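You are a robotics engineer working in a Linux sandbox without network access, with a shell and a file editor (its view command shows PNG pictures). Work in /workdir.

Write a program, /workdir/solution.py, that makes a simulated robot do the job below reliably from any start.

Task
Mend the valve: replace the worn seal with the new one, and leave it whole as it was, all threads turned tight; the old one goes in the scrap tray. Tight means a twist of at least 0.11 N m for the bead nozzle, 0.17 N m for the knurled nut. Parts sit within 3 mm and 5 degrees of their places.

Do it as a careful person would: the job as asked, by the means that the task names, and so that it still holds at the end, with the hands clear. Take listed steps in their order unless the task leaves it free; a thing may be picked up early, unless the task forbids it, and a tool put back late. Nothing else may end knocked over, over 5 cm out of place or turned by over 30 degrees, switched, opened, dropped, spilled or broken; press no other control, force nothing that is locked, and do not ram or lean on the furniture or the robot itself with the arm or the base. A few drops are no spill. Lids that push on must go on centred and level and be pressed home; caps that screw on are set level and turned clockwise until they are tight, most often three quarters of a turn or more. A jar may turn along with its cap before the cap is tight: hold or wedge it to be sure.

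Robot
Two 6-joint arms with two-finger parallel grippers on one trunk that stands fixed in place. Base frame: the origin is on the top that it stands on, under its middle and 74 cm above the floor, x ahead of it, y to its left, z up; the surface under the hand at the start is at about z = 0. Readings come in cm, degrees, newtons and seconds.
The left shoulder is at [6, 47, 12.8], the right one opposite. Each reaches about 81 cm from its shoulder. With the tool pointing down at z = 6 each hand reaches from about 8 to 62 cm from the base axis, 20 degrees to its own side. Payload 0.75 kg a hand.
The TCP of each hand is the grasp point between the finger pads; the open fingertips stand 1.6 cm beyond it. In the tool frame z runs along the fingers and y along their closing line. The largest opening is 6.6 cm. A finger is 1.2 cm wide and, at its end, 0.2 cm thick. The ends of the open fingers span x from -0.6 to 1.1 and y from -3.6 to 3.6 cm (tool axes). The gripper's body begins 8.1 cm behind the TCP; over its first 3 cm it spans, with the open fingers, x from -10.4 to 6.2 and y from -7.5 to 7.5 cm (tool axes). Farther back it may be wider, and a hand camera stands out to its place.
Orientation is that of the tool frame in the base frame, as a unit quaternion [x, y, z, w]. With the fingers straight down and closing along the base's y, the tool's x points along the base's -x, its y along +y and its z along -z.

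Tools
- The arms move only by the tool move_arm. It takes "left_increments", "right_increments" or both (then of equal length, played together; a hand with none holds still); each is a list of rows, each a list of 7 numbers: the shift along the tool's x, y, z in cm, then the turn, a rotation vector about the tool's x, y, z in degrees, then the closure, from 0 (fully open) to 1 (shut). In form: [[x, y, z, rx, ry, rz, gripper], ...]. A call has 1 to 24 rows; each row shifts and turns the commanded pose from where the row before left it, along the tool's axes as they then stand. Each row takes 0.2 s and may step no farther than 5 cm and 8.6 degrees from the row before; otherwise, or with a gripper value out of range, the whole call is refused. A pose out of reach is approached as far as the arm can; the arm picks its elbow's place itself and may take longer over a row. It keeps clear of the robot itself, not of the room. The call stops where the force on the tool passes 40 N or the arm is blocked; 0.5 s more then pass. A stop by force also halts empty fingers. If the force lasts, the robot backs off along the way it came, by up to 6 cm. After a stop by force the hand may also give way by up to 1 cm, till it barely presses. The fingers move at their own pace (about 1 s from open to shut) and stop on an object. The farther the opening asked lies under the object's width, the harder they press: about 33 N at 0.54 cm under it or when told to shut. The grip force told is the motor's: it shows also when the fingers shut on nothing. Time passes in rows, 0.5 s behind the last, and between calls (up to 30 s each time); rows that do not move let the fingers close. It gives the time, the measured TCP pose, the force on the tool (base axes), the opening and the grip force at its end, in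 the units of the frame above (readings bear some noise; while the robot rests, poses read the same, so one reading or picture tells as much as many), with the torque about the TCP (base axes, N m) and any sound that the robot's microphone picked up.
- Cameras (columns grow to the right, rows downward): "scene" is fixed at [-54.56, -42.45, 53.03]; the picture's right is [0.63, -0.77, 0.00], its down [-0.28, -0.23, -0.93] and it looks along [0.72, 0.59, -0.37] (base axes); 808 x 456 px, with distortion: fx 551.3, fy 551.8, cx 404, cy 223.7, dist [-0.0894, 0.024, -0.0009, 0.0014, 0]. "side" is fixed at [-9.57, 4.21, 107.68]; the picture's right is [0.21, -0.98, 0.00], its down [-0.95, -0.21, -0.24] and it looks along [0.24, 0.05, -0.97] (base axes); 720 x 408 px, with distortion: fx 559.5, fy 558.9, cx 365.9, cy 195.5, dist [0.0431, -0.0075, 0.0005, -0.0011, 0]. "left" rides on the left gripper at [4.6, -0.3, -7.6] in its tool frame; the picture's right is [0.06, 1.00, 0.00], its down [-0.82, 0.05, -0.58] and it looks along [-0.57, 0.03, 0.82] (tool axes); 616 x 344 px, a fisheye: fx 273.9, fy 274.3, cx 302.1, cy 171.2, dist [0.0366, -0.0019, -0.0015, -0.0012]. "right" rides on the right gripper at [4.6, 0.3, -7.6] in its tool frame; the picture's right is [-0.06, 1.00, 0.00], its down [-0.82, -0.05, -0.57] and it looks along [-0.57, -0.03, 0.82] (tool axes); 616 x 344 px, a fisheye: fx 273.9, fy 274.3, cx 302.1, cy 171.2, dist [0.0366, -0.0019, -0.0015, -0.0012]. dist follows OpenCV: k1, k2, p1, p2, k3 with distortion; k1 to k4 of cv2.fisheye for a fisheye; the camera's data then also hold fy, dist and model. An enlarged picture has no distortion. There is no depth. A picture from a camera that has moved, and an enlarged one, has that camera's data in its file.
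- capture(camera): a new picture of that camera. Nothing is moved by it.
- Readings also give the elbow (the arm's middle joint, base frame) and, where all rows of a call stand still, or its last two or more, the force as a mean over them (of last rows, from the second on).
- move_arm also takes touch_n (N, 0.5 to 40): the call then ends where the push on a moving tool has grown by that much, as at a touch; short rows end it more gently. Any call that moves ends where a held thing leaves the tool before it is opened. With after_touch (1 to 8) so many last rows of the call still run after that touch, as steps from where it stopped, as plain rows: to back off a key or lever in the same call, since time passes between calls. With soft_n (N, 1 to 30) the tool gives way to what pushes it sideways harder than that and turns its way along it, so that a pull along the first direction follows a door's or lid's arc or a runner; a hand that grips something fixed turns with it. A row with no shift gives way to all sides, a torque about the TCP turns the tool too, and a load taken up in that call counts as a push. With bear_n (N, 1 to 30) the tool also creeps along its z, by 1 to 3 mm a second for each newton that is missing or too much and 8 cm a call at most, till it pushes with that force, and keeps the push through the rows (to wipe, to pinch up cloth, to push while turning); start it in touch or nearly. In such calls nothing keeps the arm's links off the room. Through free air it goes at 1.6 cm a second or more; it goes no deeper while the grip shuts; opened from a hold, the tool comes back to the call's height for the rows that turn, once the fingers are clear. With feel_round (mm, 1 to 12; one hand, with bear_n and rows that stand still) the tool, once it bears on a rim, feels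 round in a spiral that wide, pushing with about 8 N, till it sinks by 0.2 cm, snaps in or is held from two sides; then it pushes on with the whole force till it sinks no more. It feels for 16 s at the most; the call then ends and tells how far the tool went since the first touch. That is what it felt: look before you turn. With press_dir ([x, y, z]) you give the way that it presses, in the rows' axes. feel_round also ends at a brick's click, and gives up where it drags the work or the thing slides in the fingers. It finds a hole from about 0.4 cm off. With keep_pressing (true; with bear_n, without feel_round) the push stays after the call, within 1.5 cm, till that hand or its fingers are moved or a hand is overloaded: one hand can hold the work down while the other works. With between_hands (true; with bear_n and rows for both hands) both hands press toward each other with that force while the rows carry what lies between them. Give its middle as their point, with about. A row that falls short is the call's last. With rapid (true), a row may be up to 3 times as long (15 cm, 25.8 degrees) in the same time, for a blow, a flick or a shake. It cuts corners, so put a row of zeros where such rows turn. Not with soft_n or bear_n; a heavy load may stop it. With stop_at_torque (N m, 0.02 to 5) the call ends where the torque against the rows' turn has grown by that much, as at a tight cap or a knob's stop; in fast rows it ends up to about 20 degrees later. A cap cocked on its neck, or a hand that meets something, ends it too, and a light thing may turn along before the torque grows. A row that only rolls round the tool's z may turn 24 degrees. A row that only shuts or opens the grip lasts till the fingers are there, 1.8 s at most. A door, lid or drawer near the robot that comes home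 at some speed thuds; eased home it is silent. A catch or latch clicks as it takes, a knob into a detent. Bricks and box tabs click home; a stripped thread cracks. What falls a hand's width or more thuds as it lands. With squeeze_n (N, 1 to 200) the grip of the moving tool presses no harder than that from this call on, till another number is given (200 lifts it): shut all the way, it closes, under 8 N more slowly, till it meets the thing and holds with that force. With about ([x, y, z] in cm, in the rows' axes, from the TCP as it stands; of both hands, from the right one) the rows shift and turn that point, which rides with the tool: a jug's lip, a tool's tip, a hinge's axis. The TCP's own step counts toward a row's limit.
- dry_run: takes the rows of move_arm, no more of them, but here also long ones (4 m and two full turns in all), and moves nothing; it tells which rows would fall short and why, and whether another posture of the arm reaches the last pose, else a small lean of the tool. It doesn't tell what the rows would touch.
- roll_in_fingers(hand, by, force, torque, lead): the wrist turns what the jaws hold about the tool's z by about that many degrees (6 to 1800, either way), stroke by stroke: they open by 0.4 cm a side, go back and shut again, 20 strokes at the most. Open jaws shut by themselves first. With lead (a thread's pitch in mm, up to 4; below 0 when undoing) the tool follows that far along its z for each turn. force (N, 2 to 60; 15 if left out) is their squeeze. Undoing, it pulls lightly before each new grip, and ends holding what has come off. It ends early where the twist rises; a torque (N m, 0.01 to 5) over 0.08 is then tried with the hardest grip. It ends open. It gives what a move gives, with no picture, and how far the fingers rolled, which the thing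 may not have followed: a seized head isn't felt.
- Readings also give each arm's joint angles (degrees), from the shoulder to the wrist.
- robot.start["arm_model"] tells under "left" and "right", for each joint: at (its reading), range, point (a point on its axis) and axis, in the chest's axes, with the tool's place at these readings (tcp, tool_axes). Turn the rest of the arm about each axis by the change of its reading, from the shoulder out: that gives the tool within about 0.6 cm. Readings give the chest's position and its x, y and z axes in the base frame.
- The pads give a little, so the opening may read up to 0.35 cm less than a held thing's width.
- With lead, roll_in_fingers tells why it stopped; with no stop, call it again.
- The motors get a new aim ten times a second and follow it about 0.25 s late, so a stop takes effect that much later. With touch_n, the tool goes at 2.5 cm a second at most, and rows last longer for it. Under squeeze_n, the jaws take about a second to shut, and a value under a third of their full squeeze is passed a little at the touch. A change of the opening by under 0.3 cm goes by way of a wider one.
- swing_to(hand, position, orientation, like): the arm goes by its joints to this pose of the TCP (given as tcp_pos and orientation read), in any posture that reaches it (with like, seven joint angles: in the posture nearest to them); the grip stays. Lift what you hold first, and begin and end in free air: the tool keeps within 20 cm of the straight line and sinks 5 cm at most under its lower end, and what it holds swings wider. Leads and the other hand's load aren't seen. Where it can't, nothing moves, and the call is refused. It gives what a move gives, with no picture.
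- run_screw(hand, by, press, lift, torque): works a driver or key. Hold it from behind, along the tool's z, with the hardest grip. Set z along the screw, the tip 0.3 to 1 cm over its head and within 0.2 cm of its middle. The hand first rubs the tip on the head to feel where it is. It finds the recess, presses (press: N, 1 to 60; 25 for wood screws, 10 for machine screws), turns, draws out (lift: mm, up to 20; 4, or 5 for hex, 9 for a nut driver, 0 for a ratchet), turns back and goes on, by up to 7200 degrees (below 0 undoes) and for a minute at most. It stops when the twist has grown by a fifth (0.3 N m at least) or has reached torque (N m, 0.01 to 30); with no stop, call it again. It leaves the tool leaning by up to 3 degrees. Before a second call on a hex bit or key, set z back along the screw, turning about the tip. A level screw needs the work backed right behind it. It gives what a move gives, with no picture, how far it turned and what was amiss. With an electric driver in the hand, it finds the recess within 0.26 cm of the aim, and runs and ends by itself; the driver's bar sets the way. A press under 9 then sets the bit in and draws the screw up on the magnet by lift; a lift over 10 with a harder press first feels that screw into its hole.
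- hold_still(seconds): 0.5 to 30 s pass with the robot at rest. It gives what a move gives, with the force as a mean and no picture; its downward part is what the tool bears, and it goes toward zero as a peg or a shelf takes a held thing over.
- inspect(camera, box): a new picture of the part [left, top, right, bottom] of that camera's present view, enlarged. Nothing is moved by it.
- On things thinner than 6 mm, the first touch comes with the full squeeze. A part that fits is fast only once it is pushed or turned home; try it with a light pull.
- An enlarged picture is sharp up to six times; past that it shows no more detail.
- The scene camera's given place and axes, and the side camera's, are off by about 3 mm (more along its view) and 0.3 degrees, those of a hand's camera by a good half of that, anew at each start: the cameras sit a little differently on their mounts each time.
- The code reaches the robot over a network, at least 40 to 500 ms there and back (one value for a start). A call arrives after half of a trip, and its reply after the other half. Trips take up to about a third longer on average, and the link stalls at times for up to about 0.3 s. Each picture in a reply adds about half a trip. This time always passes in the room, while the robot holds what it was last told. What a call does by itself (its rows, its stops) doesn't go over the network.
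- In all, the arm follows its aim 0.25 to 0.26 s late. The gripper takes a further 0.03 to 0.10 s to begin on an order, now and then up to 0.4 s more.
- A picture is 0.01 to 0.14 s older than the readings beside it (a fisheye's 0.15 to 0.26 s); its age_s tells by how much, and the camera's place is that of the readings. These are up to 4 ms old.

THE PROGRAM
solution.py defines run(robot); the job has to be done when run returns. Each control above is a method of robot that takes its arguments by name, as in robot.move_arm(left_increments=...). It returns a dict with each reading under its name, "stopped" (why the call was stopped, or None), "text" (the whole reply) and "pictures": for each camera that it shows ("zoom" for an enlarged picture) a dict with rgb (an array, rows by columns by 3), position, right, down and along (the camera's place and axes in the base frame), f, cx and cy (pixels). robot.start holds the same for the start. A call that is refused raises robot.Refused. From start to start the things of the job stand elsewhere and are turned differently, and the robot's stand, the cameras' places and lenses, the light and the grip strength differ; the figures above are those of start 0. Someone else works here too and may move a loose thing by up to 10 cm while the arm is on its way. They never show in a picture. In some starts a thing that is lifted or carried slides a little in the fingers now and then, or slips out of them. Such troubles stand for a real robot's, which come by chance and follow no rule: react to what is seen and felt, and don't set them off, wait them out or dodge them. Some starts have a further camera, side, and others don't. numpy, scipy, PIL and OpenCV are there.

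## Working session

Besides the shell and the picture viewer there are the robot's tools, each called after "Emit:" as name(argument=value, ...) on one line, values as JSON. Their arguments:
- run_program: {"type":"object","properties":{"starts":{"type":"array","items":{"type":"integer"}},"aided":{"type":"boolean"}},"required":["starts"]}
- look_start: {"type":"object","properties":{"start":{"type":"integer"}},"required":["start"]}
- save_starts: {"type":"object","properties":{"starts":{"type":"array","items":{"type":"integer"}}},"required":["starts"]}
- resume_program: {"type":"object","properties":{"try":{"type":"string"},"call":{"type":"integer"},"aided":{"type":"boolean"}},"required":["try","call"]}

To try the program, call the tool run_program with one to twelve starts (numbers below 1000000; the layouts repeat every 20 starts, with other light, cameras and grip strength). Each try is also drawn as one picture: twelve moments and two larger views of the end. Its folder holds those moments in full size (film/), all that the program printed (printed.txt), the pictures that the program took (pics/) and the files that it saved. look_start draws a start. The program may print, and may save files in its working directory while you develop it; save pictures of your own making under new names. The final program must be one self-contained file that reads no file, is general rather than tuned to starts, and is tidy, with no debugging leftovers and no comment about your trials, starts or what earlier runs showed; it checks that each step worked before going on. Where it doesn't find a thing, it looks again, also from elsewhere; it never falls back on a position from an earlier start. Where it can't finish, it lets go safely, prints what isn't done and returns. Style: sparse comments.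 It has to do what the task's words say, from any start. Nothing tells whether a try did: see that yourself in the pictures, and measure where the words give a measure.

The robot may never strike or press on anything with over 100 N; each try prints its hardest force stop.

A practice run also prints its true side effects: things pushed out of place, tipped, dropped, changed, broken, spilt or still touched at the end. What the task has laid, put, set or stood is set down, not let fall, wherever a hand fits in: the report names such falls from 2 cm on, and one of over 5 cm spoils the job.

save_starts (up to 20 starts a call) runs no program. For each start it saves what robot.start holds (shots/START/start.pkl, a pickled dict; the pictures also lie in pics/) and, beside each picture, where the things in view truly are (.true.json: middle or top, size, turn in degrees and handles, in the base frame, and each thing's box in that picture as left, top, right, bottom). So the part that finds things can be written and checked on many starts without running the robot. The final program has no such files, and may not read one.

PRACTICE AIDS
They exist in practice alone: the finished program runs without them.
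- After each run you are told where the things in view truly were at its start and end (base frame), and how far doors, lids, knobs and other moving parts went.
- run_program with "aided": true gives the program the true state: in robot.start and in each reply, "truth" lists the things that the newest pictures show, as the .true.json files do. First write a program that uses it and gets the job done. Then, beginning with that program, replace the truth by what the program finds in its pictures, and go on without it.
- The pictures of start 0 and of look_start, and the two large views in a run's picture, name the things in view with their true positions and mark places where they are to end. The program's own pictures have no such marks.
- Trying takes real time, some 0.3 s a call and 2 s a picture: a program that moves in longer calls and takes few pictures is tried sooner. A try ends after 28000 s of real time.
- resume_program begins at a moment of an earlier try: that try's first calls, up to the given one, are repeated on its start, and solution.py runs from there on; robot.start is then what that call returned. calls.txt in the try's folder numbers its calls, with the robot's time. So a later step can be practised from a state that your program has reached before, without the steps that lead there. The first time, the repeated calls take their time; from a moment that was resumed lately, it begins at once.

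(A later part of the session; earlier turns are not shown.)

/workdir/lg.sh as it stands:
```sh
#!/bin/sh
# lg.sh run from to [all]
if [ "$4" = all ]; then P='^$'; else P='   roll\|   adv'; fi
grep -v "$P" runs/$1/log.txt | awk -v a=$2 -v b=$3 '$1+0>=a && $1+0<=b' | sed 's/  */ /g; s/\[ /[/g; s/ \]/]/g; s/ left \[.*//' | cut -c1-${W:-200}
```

```bash
cd /workdir; grep -n "==== step 11" runs/031_start4/log.txt; W=215 ./lg.sh 031_start4 545 610 | sed 's/ TRUE/ T/; s/ Mz.*//' | tail -36; W=215 ./lg.sh 031_start4 728 800 | sed 's/ TRUE/ T/; s/ Mz.*//' | grep -v "lift\|grip\|travel" | head -24
```

```text
525: 515  873.9 ==== step 11 fit the needle seat real 1297 cpu 113
 545 917.4 measure needle seat True [0.81, 0.81] slid [0.03 0.04 -0.11 -0.08 0.43 0.] g [0.34 0.04 2.94] slant 0.8 p[-0.14 0.05 15.03] t[-0.1 -0.4] y-90.2 T [([-0.1, 0.0, 16.2], 25.0, 0)]
 545 917.4 sight left True [0.79] corr [0.01 0.01 0.02 0.02 0.03 -0.02]
 553 930.8 lower True p[-0.04 0.02 11.46] t[0. 0.1] y-89.9 load [-0.3 0.01] F [-1.3, -1.1, 1.6]
 558 936.7 lower False p[0.04 -0.02 10.21] t[-0.1 0.2] y-89.9 load [8.3 0.] F [0.0, -0.5, 10.2]
 559 941.0 wiggle None p[0.03 0.1 10.09] t[-0.3 0.6] y-89.9 load [2.8 -0.27] F [-1.5, 4.8, 4.7]
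 561 942.2 measure needle seat True [0.79, 0.81] slid [0.06 -0.01 -0.06 -0.18 -0.17 0.] g [0.4 0.04 2.88] slant 0.6 p[-0.01 0.16 10.16] t[-0.5 0.8] y-89.9 T [([0.0, 0.0, 11.3], 26.0, 5)]
 562 945.4 lower False p[0.04 0.15 10.15] t[-0.5 0.7] y-89.9 load [11.7 -0.02] F [-0.5, 2.0, 13.6]
 563 949.8 wiggle None p[0.09 0.38 9.94] t[-0.6 0.5] y-89.8 load [7.6 -0.23] F [-3.7, 8.1, 9.5]
 565 951.1 measure needle seat True [0.79, 0.81] slid [0.02 0. -0.03 0.65 -9.22 0.] g [0.09 0.01 2.84] slant -8.6 p[0.04 0.05 9.98] t[0.2 9.7] y-89.9 T [([0.0, 0.2, 11.1], 27.0, 13)]
 566 953.8 lower False p[0.06 0.17 9.94] t[-0.1 5.6] y-89.7 load [11.3 -0.21] F [-3.4, 9.7, 13.2]
 567 958.1 wiggle None p[0.07 0.18 9.9] t[-0.2 5.3] y-89.7 load [9.7 -0.22] F [-3.8, 9.0, 11.6]
 569 959.4 measure needle seat True [0.78, 0.81] slid [0.06 0. -0.06 0.22 -5.35 0.] g [-0.04 0.01 2.75] slant -14.0 p[0.03 0.02 9.98] t[0.1 10.6] y-89.8 T [([0.0, 0.2, 11.1], 28.0, 13)]
 570 962.0 lower False p[0.07 0.15 9.93] t[0.2 5.8] y-89.9 load [13. -0.22] F [-4.5, 8.3, 14.9]
 571 966.3 wiggle None p[0.07 0.16 9.91] t[-0. 5.8] y-89.7 load [13.8 -0.23] F [-3.9, 9.6, 15.7]
 573 967.6 measure needle seat True [0.8, 0.79] slid [0.07 0. -0.05 -0.33 -4.31 -0.] g [-0.12 0.02 2.67] slant -18.3 p[0.04 0.06 9.97] t[-0.3 10.1] y-89.8 T [([0.0, 0.2, 11.1], 28.0, 14)]
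 573 967.6 >> withdraw
 575 971.5 lift False p[0.08 0.11 10.13] t[0.3 2.3] y-89.7 load [-15.8 -0.02] F [-2.8, 7.3, -0.4]
 577 976.8 wiggle None p[0.02 0.13 9.71] t[0.2 2.2] y-89.7 load [-15.3 -0.12] F [-1.7, 5.2, 0.1]
 579 978.1 measure needle seat True [0.78, 0.78] slid [0. -0. -0.01 -0.18 -2.4 -0.] g [-0.19 0.03 2.64] slant -20.7 p[-0. 0.05 9.65] t[-0. 4.6] y-89.8 T [([0.0, 0.1, 10.8], 28.0, 7)]
 585 986.9 lift True p[-0.13 0.11 13.59] t[0.2 0.9] y-89.7 load [-2.3 0.05] F [-3.3, 8.9, -2.2]
 585 986.9 lift True p[-0.13 0.11 13.59] t[0.2 0.9] y-89.7 load [0. 0.] F [-3.3, 8.9, -2.2]
 587 988.2 measure needle seat True [0.8, 0.8] slid [-0.02 -0. 0.01 -0.12 -2.84 -0.] g [-0.31 0.03 2.62] slant -23.5 p[-0.15 -0.02 13.56] t[0.1 3.8] y-89.8 T [([-0.2, 0.1, 14.7], 28.0, 4)]
 587 988.2 sight left True [0.77] corr [0.03 -0.06 -0.05 -0.15 0.03 -0.03]
 593 997.8 lower True p[-0.01 0.03 11.48] t[-0.2 -0.3] y-90.1 load [-0.5 -0.] F [3.0, -6.8, 1.2]
 601 1007.3 lower False p[0.03 0.07 9.3] t[-0.4 -0.] y-90.2 load [5.9 -0.01] F [4.1, -8.7, 7.6]
 602 1011.6 wiggle None p[0.04 0.04 9.43] t[-0.5 0.7] y-90.1 load [-5.5 -0.31] F [-1.1, 4.1, -3.8]
 604 1012.9 measure needle seat True [0.78, 0.78] slid [0.01 -0. 0.01 0.03 -0.1 0.] g [-0.3 0.02 2.63] slant -23.6 p[-0.01 0.05 9.42] t[-0.4 0.9] y-90.1 T [([0.0, 0.1, 10.6], 27.0, 1)]
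 605 1015.6 lower False p[0.01 0.06 9.29] t[-0.5 0.8] y-90.1 load [7. -0.01] F [2.1, -4.8, 8.7]
 606 1019.9 wiggle None p[-0. 0.05 9.29] t[-0.6 0.9] y-90.1 load [0.5 -0.26] F [-0.9, 3.7, 2.2]
 608 1021.2 measure needle seat True [0.79, 0.79] slid [-0.01 0. 0.01 -0.11 -0.01 -0.] g [-0.3 0.03 2.64] slant -23.6 p[0.01 0.04 9.28] t[-0.7 1.] y-90.3 T [([0.0, 0.1, 10.5], 27.0, 1)]
 609 1023.9 lower False p[0.01 0.04 9.27] t[-0.8 1.1] y-90.2 load [13. -0.01] F [3.5, -7.4, 14.7]
 610 1028.2 wiggle None p[0. 0.04 9.28] t[-1. 1.3] y-90.4 load [7.9 -0.25] F [-0.1, 1.7, 9.6]
 730 1224.4 !!!! Trouble: the needle seat does not go in.
 730 1224.4 >> recover
 731 1225.9 >> put 
 737 1235.7 measure needle seat True [0.82, 0.82] slid [0. -0. 0.01 0.35 -0.03 0.] g [-0.37 0.04 2.61] slant -26.8 p[-0.2 19.64 3.91] t[0.1 -0.5] y-134.9 T [([-0.3, 19.6, 5.1], -16.0, 1)]
 741 1242.1 lower True p[-0.01 19.5 0.85] t[0. -0.] y-134.9 load [-1.6 0.03] F [-0.4, -0.4, 0.4]
 745 1246.9 lower False p[0.1 19.46 0.04] t[-0.2 -0.1] y-134.7 load [9.2 0.07] F [-3.3, 0.2, 11.2]
 749 1252.8 >> search needle seat
 752 1257.9 hints needle seat [array([0.18, 19.37, 0.]), array([-3.8 , -17.49, 0.])]
 755 1262.0 way round: flipped False
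 755 1262.0 spot needle seat True 0.8 p[0.01 19.41 -0.07] t[0. -0.] y-134.7 tilt 0 exp [0.18 19.37 0.] T [([-0.1, 19.4, 1.2], -16.0, 0)]
 755 1262.0 >> take needle seat
 760 1270.5 way round: flipped False
 760 1270.5 spot needle seat True 0.81 p[-0.01 19.41 -0.08] t[0. -0.] y-134.7 tilt 0 exp [0.01 19.41 -0.07] T [([-0.1, 19.4, 1.2], -16.0, 0)]
 763 1276.9 lower True p[0. 19.13 6.] t[-0.1 0.1] y-90.0 load [-0.8 0.04] F [0.9, -0.4, 1.4]
 765 1278.2 spot needle seat True [0.8, 'sh0.68'] p[0. 19.42 0.02] t[0. -0.] y-134.7 tilt 0 exp [-0.01 19.41 -0.08] T [([-0.1, 19.4, 1.2], -16.0, 0)]
 769 1284.6 lower True p[-0.01 19.16 3.11] t[0. 0.1] y-90.0 load [-1.3 0.03] F [0.0, 0.4, 1.4]
 772 1288.8 >> push_home 
 779 1297.4 measure needle seat True [0.82, 0.82] slid [0.03 0.03 -0.03 -0.09 0.5 -0.] g [0.24 0.03 2.94] slant 0.3 p[-0.06 0.07 15.03] t[-0.1 -0.4] y-90.1 T [([-0.1, 0.1, 16.2], -17.0, 0)]
 779 1297.4 sight left True [0.8] corr [0.02 0.02 -0. 0.03 0. -0.02]
 787 1309.8 lower True p[0. 0.04 11.33] t[0. 0.3] y-90.1 load [0. 0.] F [0.7, -0.9, 2.1]
 792 1315.9 lower False p[0.06 -0.03 10.24] t[-0.1 0.4] y-90.1 load [9.2 0.03] F [0.3, -0.3, 11.3]
 793 1320.3 wiggle None p[0.08 0.07 10.15] t[-0.1 0.6] y-89.8 load [2.9 -0.27] F [-1.8, 5.1, 5.0]
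 795 1321.5 measure needle seat True [0.78, 0.81] slid [0.06 -0. -0.06 -0.28 0.45 0.] g [0.32 0.03 2.88] slant 0.8 p[0.05 0.13 10.18] t[-0.3 0.3] y-89.9 T [([0.0, 0.0, 11.3], -16.0, 4)]
 796 1324.1 lower False p[0.1 0.14 10.2] t[-0.4 0.1] y-89.8 load [14.6 0.01] F [-0.7, 3.2, 16.7]
```

```bash
cd /workdir && ls && cat mk.sh cfg.py && wc -l src/*.py && cat src/a_geo.py src/c_arm.py
```

```text
__pycache__
arm0.py
cal9.pkl
cases_tip.pkl
cfg.py
cfg_droptest.py
dev.py
devlib.py
ed.py
exp.py
expd.py
expg.py
expj.py
final.py
ins.py
lg.sh
lib0.py
mk.sh
mont.py
pics
pj.py
res0.pkl
res1.pkl
runs
shots
solution.py
src
src_024
src_026
src_029
src_031
start0
t1.py
t10.py
t11.py
t12.py
t13.py
t14.py
t15.py
t16.py
t17.py
t18.py
t19.py
t2.py
t20.py
t21.py
t22.py
t23.py
t24.py
t25.py
t26.py
t27.py
t28.py
t29.py
t3.py
t30.out
t30.py
t31.py
t32.py
t33.py
t4.py
t5.py
t6.py
t7.py
t8.py
t9.py
t_fing.py
t_leaf.py
t_leaf2.py
t_meas.py
tl.py
tools_list.py
truth20.pkl
v
vis0.py
#!/bin/sh
cd /workdir
cat src/a_geo.py src/b_vis.py src/c_arm.py src/d_bench.py src/e_job.py > final.py
if [ "$1" = final ]; then cp final.py solution.py; else cat final.py dev.py > solution.py; fi
python3 -m py_compile solution.py && (python3 -m pyflakes final.py 2>/dev/null; wc -l final.py)
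CFG.update(stop=99,verbose=True,tries=8,noside=lambda s:round(s['right_tcp_pos'][0]*100)%2==1)
  265 src/a_geo.py
  253 src/b_vis.py
  270 src/c_arm.py
  308 src/d_bench.py
  413 src/e_job.py
 1509 total
"""Replace the worn seal of the valve. Lengths in cm, angles in degrees.

Things are placed in the valve's frame: origin on the table under the needle,
y along the two studs, x away from the robot.
"""
import functools
import itertools

import cv2
import numpy as np
from scipy.optimize import least_squares
from scipy.spatial.transform import Rotation


# ---------------------------------------------------------------- poses

def pose(x=0., y=0., z=0., rx=0., ry=0., rz=0.):
    T = np.eye(4)
    T[:3, :3] = cv2.Rodrigues(np.radians([rx, ry, rz]).astype(float))[0]
    T[:3, 3] = x, y, z
    return T


def vector(T):
    return np.r_[T[:3, 3], Rotation.from_matrix(T[:3, :3]).as_rotvec(degrees=True)]


def inv(T):
    U = np.eye(4)
    U[:3, :3] = T[:3, :3].T
    U[:3, 3] = -U[:3, :3] @ T[:3, 3]
    return U


def apply(T, P):
    return np.asarray(P, float) @ T[:3, :3].T + T[:3, 3]


def nudged(T, e):
    """T shifted by e[:3] and turned in place by e[3:], along the outer axes."""
    U = pose(*e)
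    U[:3, :3] = U[:3, :3] @ T[:3, :3]
    U[:3, 3] += T[:3, 3]
    return U


def raised(T, by):
    return pose(z=by) @ T


def turned(T, by):
    return nudged(T, np.array([0, 0, 0, 0, 0, by]))


def offset(A, B):
    """The nudge that takes B to A."""
    turn = Rotation.from_matrix(A[:3, :3] @ B[:3, :3].T).as_rotvec(degrees=True)
    return np.r_[A[:3, 3] - B[:3, 3], turn]


def down(x, y, z, yaw, lean=0.):
    """Tool pointing down, or leaning so that it points away from its camera."""
    return pose(x, y, z, rz=yaw) @ pose(ry=180 - lean)


def heading(T):
    return np.degrees(np.arctan2(-T[0, 1], T[1, 1]))


def wrap(a):
    return (a + 180) % 360 - 180


def tilt(T):
    return angle(T[:3, 2], (0, 0, 1))


def angle(a, b):
    return np.degrees(np.arccos(np.clip(np.dot(a, b), -1, 1)))


def grid(*axes):
    return np.array(list(itertools.product(*axes)), float)


def spread(reach, step):
    n = int(round(reach / step))
    return np.array(sorted(np.arange(-n, n + 1) * step, key=abs))


# ---------------------------------------------------------------- shapes

def line(a, b, step):
    d = np.subtract(b, a)
    length = np.linalg.norm(d) + 1e-9
    n = max(1, int(round(length / step)))
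    return np.c_[a + np.outer((np.arange(n) + .5) / n, d), np.tile(d / length, (n, 1))]


def circle(x, y, z, r, step):
    a = np.linspace(0, 2 * np.pi, max(16, int(2 * np.pi * r / step)), endpoint=False)
    return np.c_[x + r * np.cos(a), y + r * np.sin(a), z + 0 * a, -np.sin(a), np.cos(a), 0 * a]


class Block:
    """Solid between two rectangles (x0, x1, y0, y1) at the heights z0 and z1."""

    def __init__(self, z0, z1, first, second=None):
        C = self.corners = np.array([(r[i], r[j], z) for r, z in ((first, z0), (second or first, z1))
                                     for i, j in ((0, 2), (1, 2), (1, 3), (0, 3))], float)
        faces = np.array([(0, 1, 2), (4, 5, 6), (0, 1, 4), (1, 2, 5), (2, 3, 6), (3, 0, 7)])
        A = C[faces[:, 0]]
        N = np.cross(C[faces[:, 1]] - A, C[faces[:, 2]] - A)
        N *= (np.sign(((A - C.mean(0)) * N).sum(1)) / np.linalg.norm(N, axis=1))[:, None]
        self.normals, self.levels = N, (N * A).sum(1)

    def gap(self, P):
        return (P @ self.normals.T - self.levels).max(1)

    def span(self, eye, rays):
        rate = rays @ self.normals.T + 1e-12
        t = (self.levels - self.normals @ eye) / rate
        return np.where(rate < 0, t, -np.inf).max(1), np.where(rate > 0, t, np.inf).min(1)

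    def edges(self, eye, step):
        C = self.corners
        return np.vstack([line(C[a], C[b], step) for i in range(4)
                          for a, b in ((i, (i + 1) % 4), (i + 4, (i + 1) % 4 + 4), (i, i + 4))])


class Cone:
    """Solid of revolution with the radius r0 at z0 and r1 at z1."""

    def __init__(self, z0, z1, r0, r1=None, x=0., y=0.):
        self.z0, self.z1, self.r0, self.r1, self.x, self.y = z0, z1, r0, r1 or r0, x, y
        self.slope = (self.r1 - r0) / (z1 - z0)
        self.corners = self.rims(np.inf)[:, :3]

    def rims(self, step):
        return np.vstack([circle(self.x, self.y, z, r, step)
                          for z, r in ((self.z0, self.r0), (self.z1, self.r1))])

    def aside(self, P):
        return np.hypot(P[:, 0] - self.x, P[:, 1] - self.y) - self.r0 - self.slope * (P[:, 2] - self.z0)

    def gap(self, P):
        return np.maximum(self.aside(P), np.maximum(self.z0 - P[:, 2], P[:, 2] - self.z1))

    def span(self, eye, rays):
        o, r = eye[:2] - (self.x, self.y), self.r0 + self.slope * (eye[2] - self.z0)
        rise = rays[:, 2] + 1e-12
        widen = self.slope * rise
        a = (rays[:, :2] ** 2).sum(1) - widen ** 2 + 1e-12
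        b = rays[:, :2] @ o - r * widen
        square = b * b - a * (o @ o - r * r)
        root = np.sqrt(np.maximum(square, 0))
        ends = (self.z0 - eye[2]) / rise, (self.z1 - eye[2]) / rise
        enter = np.where((a > 0) | (widen > 0), (-b - root) / a, -np.inf)
        leave = np.where((a > 0) | (widen < 0), (-b + root) / a, np.inf)
        enter = np.where(square > 0, np.maximum(enter, np.minimum(*ends)), np.inf)
        return enter, np.minimum(leave, np.maximum(*ends))

    def edges(self, eye, step):
        found = [self.rims(step)]
        o = eye[:2] - (self.x, self.y)
        c = (self.r0 + self.slope * (eye[2] - self.z0)) / (np.linalg.norm(o) + 1e-9)
        if abs(c) < 1:
            for a in np.arctan2(o[1], o[0]) + np.array([-1, 1]) * np.arccos(c):
                found.append(line(*[np.array([self.x + r * np.cos(a), self.y + r * np.sin(a), z])
                                    for z, r in ((self.z0, self.r0), (self.z1, self.r1))], step))
        return np.vstack(found)


class Shape:
    """Solids with holes through them; the extras take room but give no edges to fit."""

    def __init__(self, solids, holes=(), extras=()):
        self.sharp, self.holes, self.solids = solids, holes, [*solids, *extras]
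        self.corners = np.vstack([s.corners for s in self.solids])
        self.middle = (self.corners.min(0) + self.corners.max(0)) / 2
        self.radius = np.linalg.norm(self.corners - self.middle, axis=1).max()
        self.points = np.vstack([self.corners] + [s.edges(np.array([0, 0, 99.]), 1.)[:, :3] for s in self.solids])

    def gap(self, P):
        return np.min([s.gap(P) for s in self.solids], axis=0)

    def edges(self, eye, step):
        return np.vstack([s.edges(eye, step) for s in self.sharp] + [h.rims(step) for h in self.holes])

    def hides(self, eye, P):
        far = np.linalg.norm(P - eye, axis=1)
        rays = (P - eye) / far[:, None]
        behind = np.zeros(len(P), bool)
        for solid in self.solids:
            enter, leave = solid.span(eye, rays)
            i = np.flatnonzero((enter < leave - .02) & (enter > 0) & (enter < far - .04))
            for hole in self.holes:
                ends = [eye + rays[i] * t[i, None] for t in (enter, np.minimum(leave, far))]
                i = i[np.maximum(hole.aside(ends[0]), hole.aside(ends[1])) > .01]
            behind[i] = True
        return behind


def rect(a, b):
    return -a, a, -b, b


STUD = 4.6
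STAND = Shape(
    [Block(0, .97, rect(4.94, 8.44)), Cone(.97, 5.5, 2.73), Block(5.5, 7, rect(2.85, 5.76)),
     Cone(7, 10.6, .25)]
    + [Cone(.97, 1.08, .7, x=x, y=y) for x, y in grid((-3.8, 3.8), (-7.3, 7.3))]
    + [c for y in (-STUD, STUD) for c in (Cone(7, 13.1, .3, y=y), Cone(13.1, 13.25, .3, .19, y=y))],
    extras=[Block(1.8, 4.8, (-4.3, -2.6, -.6, .6)), Cone(10.6, 11, .25, .05)])
SEAL = Shape([Cone(0, .53, 1.3), Cone(.53, 1.855, 1.), Cone(1.855, 2, 1., .91)], [Cone(0, 2, .3)])
SEAT = Shape([Cone(0, .15, .89, 1.), Cone(.15, 2.25, 1.), Cone(2.25, 2.4, 1., .89)], [Cone(0, 2.4, .32)])
NUT = Shape([Cone(0, .77, .72), Cone(.77, 2, 1.235, 1.173)], [Cone(0, 2, .34)])
HOUSING = Shape([Block(0, 3.2, rect(1.975, 5.78))],
                [Cone(.62, 3.2, 1.09)] + [Cone(0, 3.2, .4, y=y) for y in (-STUD, STUD)],
                [Block(1., 2.6, (-3.6, -1.98, -3.7, -2.1))])
PLATE = Shape([Block(0, 1.8, rect(1.98, 5.79)), Cone(1.8, 3.31, 1.046), Cone(3.31, 3.53, 1.046, .8),
               Cone(3.53, 6.83, .8, .35)], [Cone(0, 1.8, .4, y=y) for y in (-STUD, STUD)])
TRAY = Shape([Block(0, .4, rect(5, 6.5))]
             + [Block(.4, 2.5, r) for r in ((-5, -4.6, -6.5, 6.5), (4.6, 5, -6.5, 6.5),
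                                            (-4.6, 4.6, -6.5, -6.1), (-4.6, 4.6, 6.1, 6.5))])
LEAFLET = Shape([Block(0, 26.5, (0, 19.3, -21, 21), (14, 14.4, -21, 21))])
POLE = Shape([Cone(0, 10, 4.6), Block(10, 60, (-3, 2.5, -2.5, 2.5), (-14, -2, -5, 5))])
FOOT = Shape([Cone(0, 2, 10.5), Cone(2, 14, 6.2)])
WRIST = Shape([Block(-12, -8.1, rect(2.7, 7.5)), Block(-15, -8.6, (-10.8, 2.7, -2.7, 2.7)),
               Block(-10, -5.8, (2.7, 6.5, -1.7, 1.7)), Block(-22, -12, rect(3.5, 3.5))])


@functools.lru_cache(None)
def fingers(width):
    w = width / 2
    return Shape([Block(-6, 1.6, (-2.6, 2.5, w + .5, w + 4.3), (-.25, .85, w, w + .25)),
                  Block(-6, 1.6, (-2.6, 2.5, -w - 4.3, -w - .5), (-.25, .85, -w - .25, -w))])


def lowest(shape, T):
    return apply(T, shape.corners)[:, 2].min()


def lying(shape, x, y, z=0., yaw=0., tip=0.):
    """The pose of a shape tipped by this angle, with its middle over x, y and its lowest point at z."""
    T = pose(x, y, rz=yaw) @ pose(ry=tip) @ pose(z=-shape.middle[2])
    return raised(T, z - lowest(shape, T))


def within(point, things):
    return any(shape.gap(apply(inv(T), [point]))[0] < 0 for shape, T in things)


def hidden(point, eye, things):
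    return any(shape.hides(apply(inv(T), eye), apply(inv(T), [point]))[0] for shape, T in things)


def clearance(these, those):
    """The least gap between two lists of (shape, pose)."""
    least = np.inf
    for (a, A), (b, B) in itertools.product(these, those):
        between = inv(B) @ A
        if np.linalg.norm(apply(between, a.middle) - b.middle) - a.radius - b.radius < min(least, 5):
            least = min(least, b.gap(apply(between, a.points)).min(), a.gap(apply(inv(between), b.points)).min())
    return least


# ---------------------------------------------------------------- arms

class Trouble(Exception):
    """A step did not work."""


OPEN = 6.6
PLAY = np.array([.25, 1., .65, .25, .35, .25])  # how far each joint's aim can reverse before the joint follows
NEAR, WIDE = (150, 10, 450, 200), (60, 0, 556, 250)


class Arm:
    """One arm. Its joints' offsets and its camera's seat are learnt from sightings of the valve."""

    def __init__(self, robot, side):
        self.robot, self.side, self.reply = robot, side, robot.start
        model, chest = robot.start['arm_model'][side], pose(*robot.start['chest position'])
        chest[:3, :3] = np.transpose(robot.start['chest axes'])
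        moving = [i for i, (low, high) in enumerate(model['range']) if high > low]
        self.zero, self.limits, points, axes = (np.array(model[k])[moving] for k in ('at', 'range', 'point', 'axis'))
        self.points = apply(chest, points)
        self.axes = axes @ chest[:3, :3].T / np.linalg.norm(axes, axis=1)[:, None]
        self.tip = pose(*apply(chest, model['tcp']))
        self.tip[:3, :3] = Rotation.from_matrix(chest[:3, :3] @ np.transpose(model['tool_axes'])).as_matrix()
        self.yaw = -90 * np.sign(self.points[0, 1])
        self.frame = self.first_frame = np.eye(4)
        self.learnt, self.sightings, self.tips, self.barred = np.zeros(15), [], [], []
        self.lens = self.table = self.held = self.grasp = None
        self.aim, self.closure = self.reading(), 1 - min(self.get('gripper_width') / OPEN, 1)
        self.idle, self.slack = np.zeros(2), np.zeros(6)

    def get(self, name):
        return self.reply[f'{self.side}_{name}']

    def reading(self):
        T = pose(*self.get('tcp_pos'))
        T[:3, :3] = Rotation.from_quat(self.get('orientation')).as_matrix()
        return T

    # -- kinematics

    def chain(self, q):
        T, axes, points = np.eye(4), [], []
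        for axis, point, turn in zip(self.axes, self.points, q - self.zero):
            axes.append(T[:3, :3] @ axis)
            points.append(apply(T, point))
            joint = pose(0, 0, 0, *(axis * turn))
            joint[:3, 3] = point - joint[:3, :3] @ point
            T = T @ joint
        return T @ self.tip, np.array(axes), np.array(points)

    def place(self, q):
        return self.chain(q)[0]

    def joints(self, T, near=None):
        q = self.zero if near is None else near
        for _ in range(40):
            here, axes, points = self.chain(q)
            miss = offset(T, here)
            if abs(miss).max() < 1e-3:
                break
            J = np.c_[np.radians(np.cross(axes, here[:3, 3] - points)), axes]
            change = np.linalg.solve(J @ J.T + 1e-4 * np.eye(6), J @ miss)
            q = q + change * min(1, 25 / abs(change).max())
        return wrap(q)

    def bend(self, T):
        """How far the elbow is from straight with the tool at T; below zero out of reach."""
        shoulder, elbow, wrist = self.points[[1, 2, 4]]
        stretched = np.linalg.norm(elbow - shoulder) + np.linalg.norm(wrist - elbow)
        share = np.linalg.norm(apply(self.frame @ T @ inv(self.tip), wrist) - shoulder) / stretched
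        return 2 * np.degrees(np.arccos(share)) - max(self.learnt[2], 0) if share < 1 else 100 * (1 - share)

    def reaches(self, T, spare=0):
        """Whether the arm gets to T, with so many degrees to spare in its joints and clear of itself."""
        if self.bend(T) < 17 + spare \
                or any((abs(offset(self.frame @ T, U)) < np.repeat([2.5, 20], 3)).all() for U in self.barred):
            return False
        q = self.joints(self.frame @ T) - self.learnt[:6]
        near = 15.5 + 3.5 * ramp(abs(q[5]), 10, 30) * (T[2, 3] < 8)
        return ((q > self.limits[:, 0] + 3 + spare) & (q < self.limits[:, 1] - 3 - spare)).all() \
            and q[2] < 156 and abs(q[3]) < 80 and q[4] > 20 and np.linalg.norm(T[:2, 3] - self.shoulder()) > near

    def eased(self, T):
        """T, leaned away from the shoulder if the arm cannot reach it otherwise."""
        x, y = T[:2, 3] - self.shoulder()
        for lean in np.arange(0, 30, .5):
            U = nudged(T, np.array([0, 0, 0, y, -x, 0]) * lean / np.hypot(x, y))
            if self.bend(U) > 18 and (tilt(T) > 170 or self.joints(self.frame @ U)[4] < self.limits[4, 1] - 8):
                break
        return U

    def between(self, A, B):
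        """Poses from A to B, turning the way that the wrist can."""
        out = np.degrees(np.arctan2(*(B[:2, 3] - self.shoulder())[::-1]))
        yaws = [out + wrap(heading(T) - out) for T in (A, B)]
        A, B = (turned(T, -yaw) for T, yaw in zip((A, B), yaws))
        change, turn = offset(B, A), yaws[1] - yaws[0]
        n = int(max(np.linalg.norm(change[:3]) / 2.4, (np.linalg.norm(change[3:]) + abs(turn)) / 7.5)) + 1
        return [self.eased(turned(nudged(A, change * k), yaws[0] + turn * k)) for k in np.arange(1, n + 1) / n]

    def true(self, reading):
        return inv(self.frame) @ self.place(self.joints(reading) + self.learnt[:6])

    def as_read(self, T):
        return self.place(self.joints(self.frame @ T) - self.learnt[:6])

    def tool(self):
        return self.true(self.reading())

    def shoulder(self):
        return apply(inv(self.frame), self.points[0])[:2]

    def hand(self, T, width=None):
        """The fingers and what they hold."""
        width = self.get('gripper_width') if width is None else width
        return [(fingers(round(width, 1)), T)] + ([(self.held.shape, T @ self.grasp)] if self.held else [])

    def slant(self):
        """The angle between the fingers and the axis of what they hold."""
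        return np.degrees(np.arctan2(self.grasp[2, 0], -self.grasp[2, 2]))

    def holding(self, T, yaw=0.):
        """The tool's pose that holds its part at T, a round one turned by the yaw."""
        return turned(T, 0 if self.held.long else yaw) @ inv(self.grasp)

    def release(self):
        part, self.held = self.held, None
        part.last = self.tool() @ self.grasp
        return part

    # -- camera

    def look(self, box=NEAR):
        self.reply = self.robot.hold_still(seconds=.5)
        picture = self.robot.inspect(camera=self.side, box=list(box))['pictures']['zoom']
        if self.lens is None:
            self.lens = inv(self.reading()) @ camera_pose(picture)
        reading = camera_pose(picture) @ inv(self.lens)
        tool = self.true(reading)
        view = View(picture, tool @ self.lens @ pose(*self.learnt[6:12]), self.hand(tool))
        view.joints, view.tool = self.joints(reading), tool
        view.sample_table(apply(inv(self.frame), BENCH), self.table)
        if self.table is None:
            self.table = view.table
        return view

    def learn(self, view):
        self.sightings = self.sightings[:4] + self.sightings[4:][-7:] + [(view.joints, view.camera)]
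        if not self.held and self.get('gripper_width') > 5:
            self.tips.append(view.fingertips(self.get('gripper_width')))
        frame = lambda x: self.first_frame @ pose(x[12], x[13], rz=x[14])
        doubt, tip = np.repeat([3, .15, .3, .2, .7], [6, 2, 1, 3, 3]), np.median(self.tips, 0)

        def misses(x):
            before, after = inv(frame(x) @ pose(z=11)), self.lens @ pose(*x[6:12])
            return np.concatenate([x / doubt, (apply(after, tip)[1:] - (0, 1.6)) / .04] + [
                vector(before @ self.place(q + x[:6]) @ after @ inv(camera) @ pose(z=11)) / np.repeat([.04, .15], 3)
                for q, camera in self.sightings])

        self.learnt = least_squares(misses, self.learnt, loss='soft_l1', f_scale=2, max_nfev=15).x
        self.frame = frame(self.learnt)

    # -- moves

    def send(self, rows, **options):
        for i in range(0, len(rows), 24):
            some = [[float(x) for x in row] for row in rows[i:i + 24]]
            self.reply = self.robot.move_arm(**{f'{self.side}_increments': some}, **options)
            q = self.joints(self.aim)
            for row in some:
                self.aim, self.closure = self.aim @ pose(*row[:6]), row[6]
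                before, q = q, self.joints(self.aim, q)
                self.slack = np.clip(self.slack + wrap(q - before), -PLAY / 2, PLAY / 2)
            stop, short = self.reply['stopped'] or '', 'out of reach' in self.reply['text']
            if short:
                self.barred.append(self.aim)
            if stop or short:
                self.aim = self.reading()
            if self.held and ('left the tool' in stop or self.get('gripper_width') < .6 * self.held.width):
                raise Trouble(f'the {self.release().name} slipped out of the fingers')
            if stop or short:
                raise Trouble(f'the {self.side} arm was stopped')

    def through(self, readings, pace=2.5):
        rows, A = [], self.aim
        for B in readings:
            change = offset(B, A)
            n = int(max(np.linalg.norm(change[:3]) / pace, np.linalg.norm(change[3:]) / 8)) + 1
            for _ in range(n):
                ahead = nudged(A, change / n)
                rows.append([*vector(inv(A) @ ahead), self.closure])
                A = ahead
        self.send(rows)

    def follow(self, poses):
        self.through([raised(self.as_read(T), .5) for T in poses])

    def shift(self, change, pace=2.5):
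        here = self.tool()
        turns = wrap(self.joints(self.frame @ nudged(here, change)) - self.joints(self.frame @ here))
        turns += .8 * (np.sign(turns) * PLAY / 2 - self.slack) * ramp(abs(turns), .05, .25)
        self.through([self.place(self.joints(self.aim) + turns)], pace)

    def settle(self, T, within=.15):
        for _ in range(8):
            miss = offset(self.eased(T), self.tool())
            if abs(miss[:3]).max() > 5 or abs(miss[3:]).max() > 15:
                self.aim = self.reading()
                raise Trouble(f'the {self.side} arm fell short')
            if np.hypot(*miss[:2]) < within and abs(miss[2]) < 2.5 * within and abs(miss[3:]).max() < 5 * within:
                break
            self.shift(.8 * miss)

    def load(self):
        """The upward push on the tool and the torque about the fingers' closing line, since the last tare."""
        return np.array([self.get('force')[2], self.reading()[:3, 1] @ self.get('wrist_torque')]) - self.idle

    def tare(self):
        self.idle = self.idle + self.load()

    def advance(self, T, step, play):
        """One step up or down toward T that also steers back to within this play of its line."""
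        here = self.tool()
        z = np.clip(T[2, 3], here[2, 3] - step, here[2, 3] + step)
        miss, dead = offset(self.eased(raised(T, z - T[2, 3])), here), play * np.array([1, 1, 0, 5, 5, 5])
        self.shift((miss - np.clip(miss, -dead, dead)) * [.5, .5, 1, .5, .5, .5], max(.2, step / 2))

    def lower(self, T, step=1., push=12, torque=np.inf, play=.03):
        """Sink to T and tare on the way's friction; False where something bears harder than this."""
        loads = []
        for _ in range(int((self.tool()[2, 3] - T[2, 3] + 3) / step) + 8):
            if self.tool()[2, 3] - T[2, 3] < .12:
                self.idle = self.idle + max(loads or [0 * self.idle], key=lambda load: load[0])
                return True
            self.advance(raised(T, -.05), step, play)
            loads.append(self.load())
            if loads[-1][0] > (1.5 if abs(loads[-1][1]) > torque else push):
                break
        return False

    def lift(self, T, step=.7, pull=15, play=.12):
        """Rise to T; False where the tool is held back."""
        self.tare()
        for _ in range(int((T[2, 3] - self.tool()[2, 3] + 3) / step) + 8):
            before = self.tool()[2, 3]
            if T[2, 3] - before < .3:
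                return True
            self.advance(raised(T, .3), step, play)
            if self.load()[0] < -pull and self.tool()[2, 3] - before < step / 2:
                break
        return False

    def wiggle(self, shift, turn):
        a = np.linspace(0, 2 * np.pi, 17)
        way = np.c_[shift * np.cos(a), shift * np.sin(a), 0 * a, 0 * a, 0 * a, turn * np.sin(2 * a)]
        self.send([[*row, self.closure] for row in np.diff(np.vstack([0 * way[0], way, 0 * way[0]]), axis=0)])

    def rolling(self, turn, width, wait=0):
        """Rows that set the fingers' opening, wait so many rows, and roll clockwise."""
        closure, n = 1 - width / OPEN, int(np.ceil(abs(turn) / 24))
        return [[0] * 6 + [closure]] * wait + [[0] * 5 + [turn / n, closure]] * n

    def grip(self, width=0., squeeze=200):
        self.send([[0] * 6 + [1 - width / OPEN]] * (1 if width else 2), squeeze_n=squeeze)

    def twist(self):
        return self.get('wrist_torque')[2]
```

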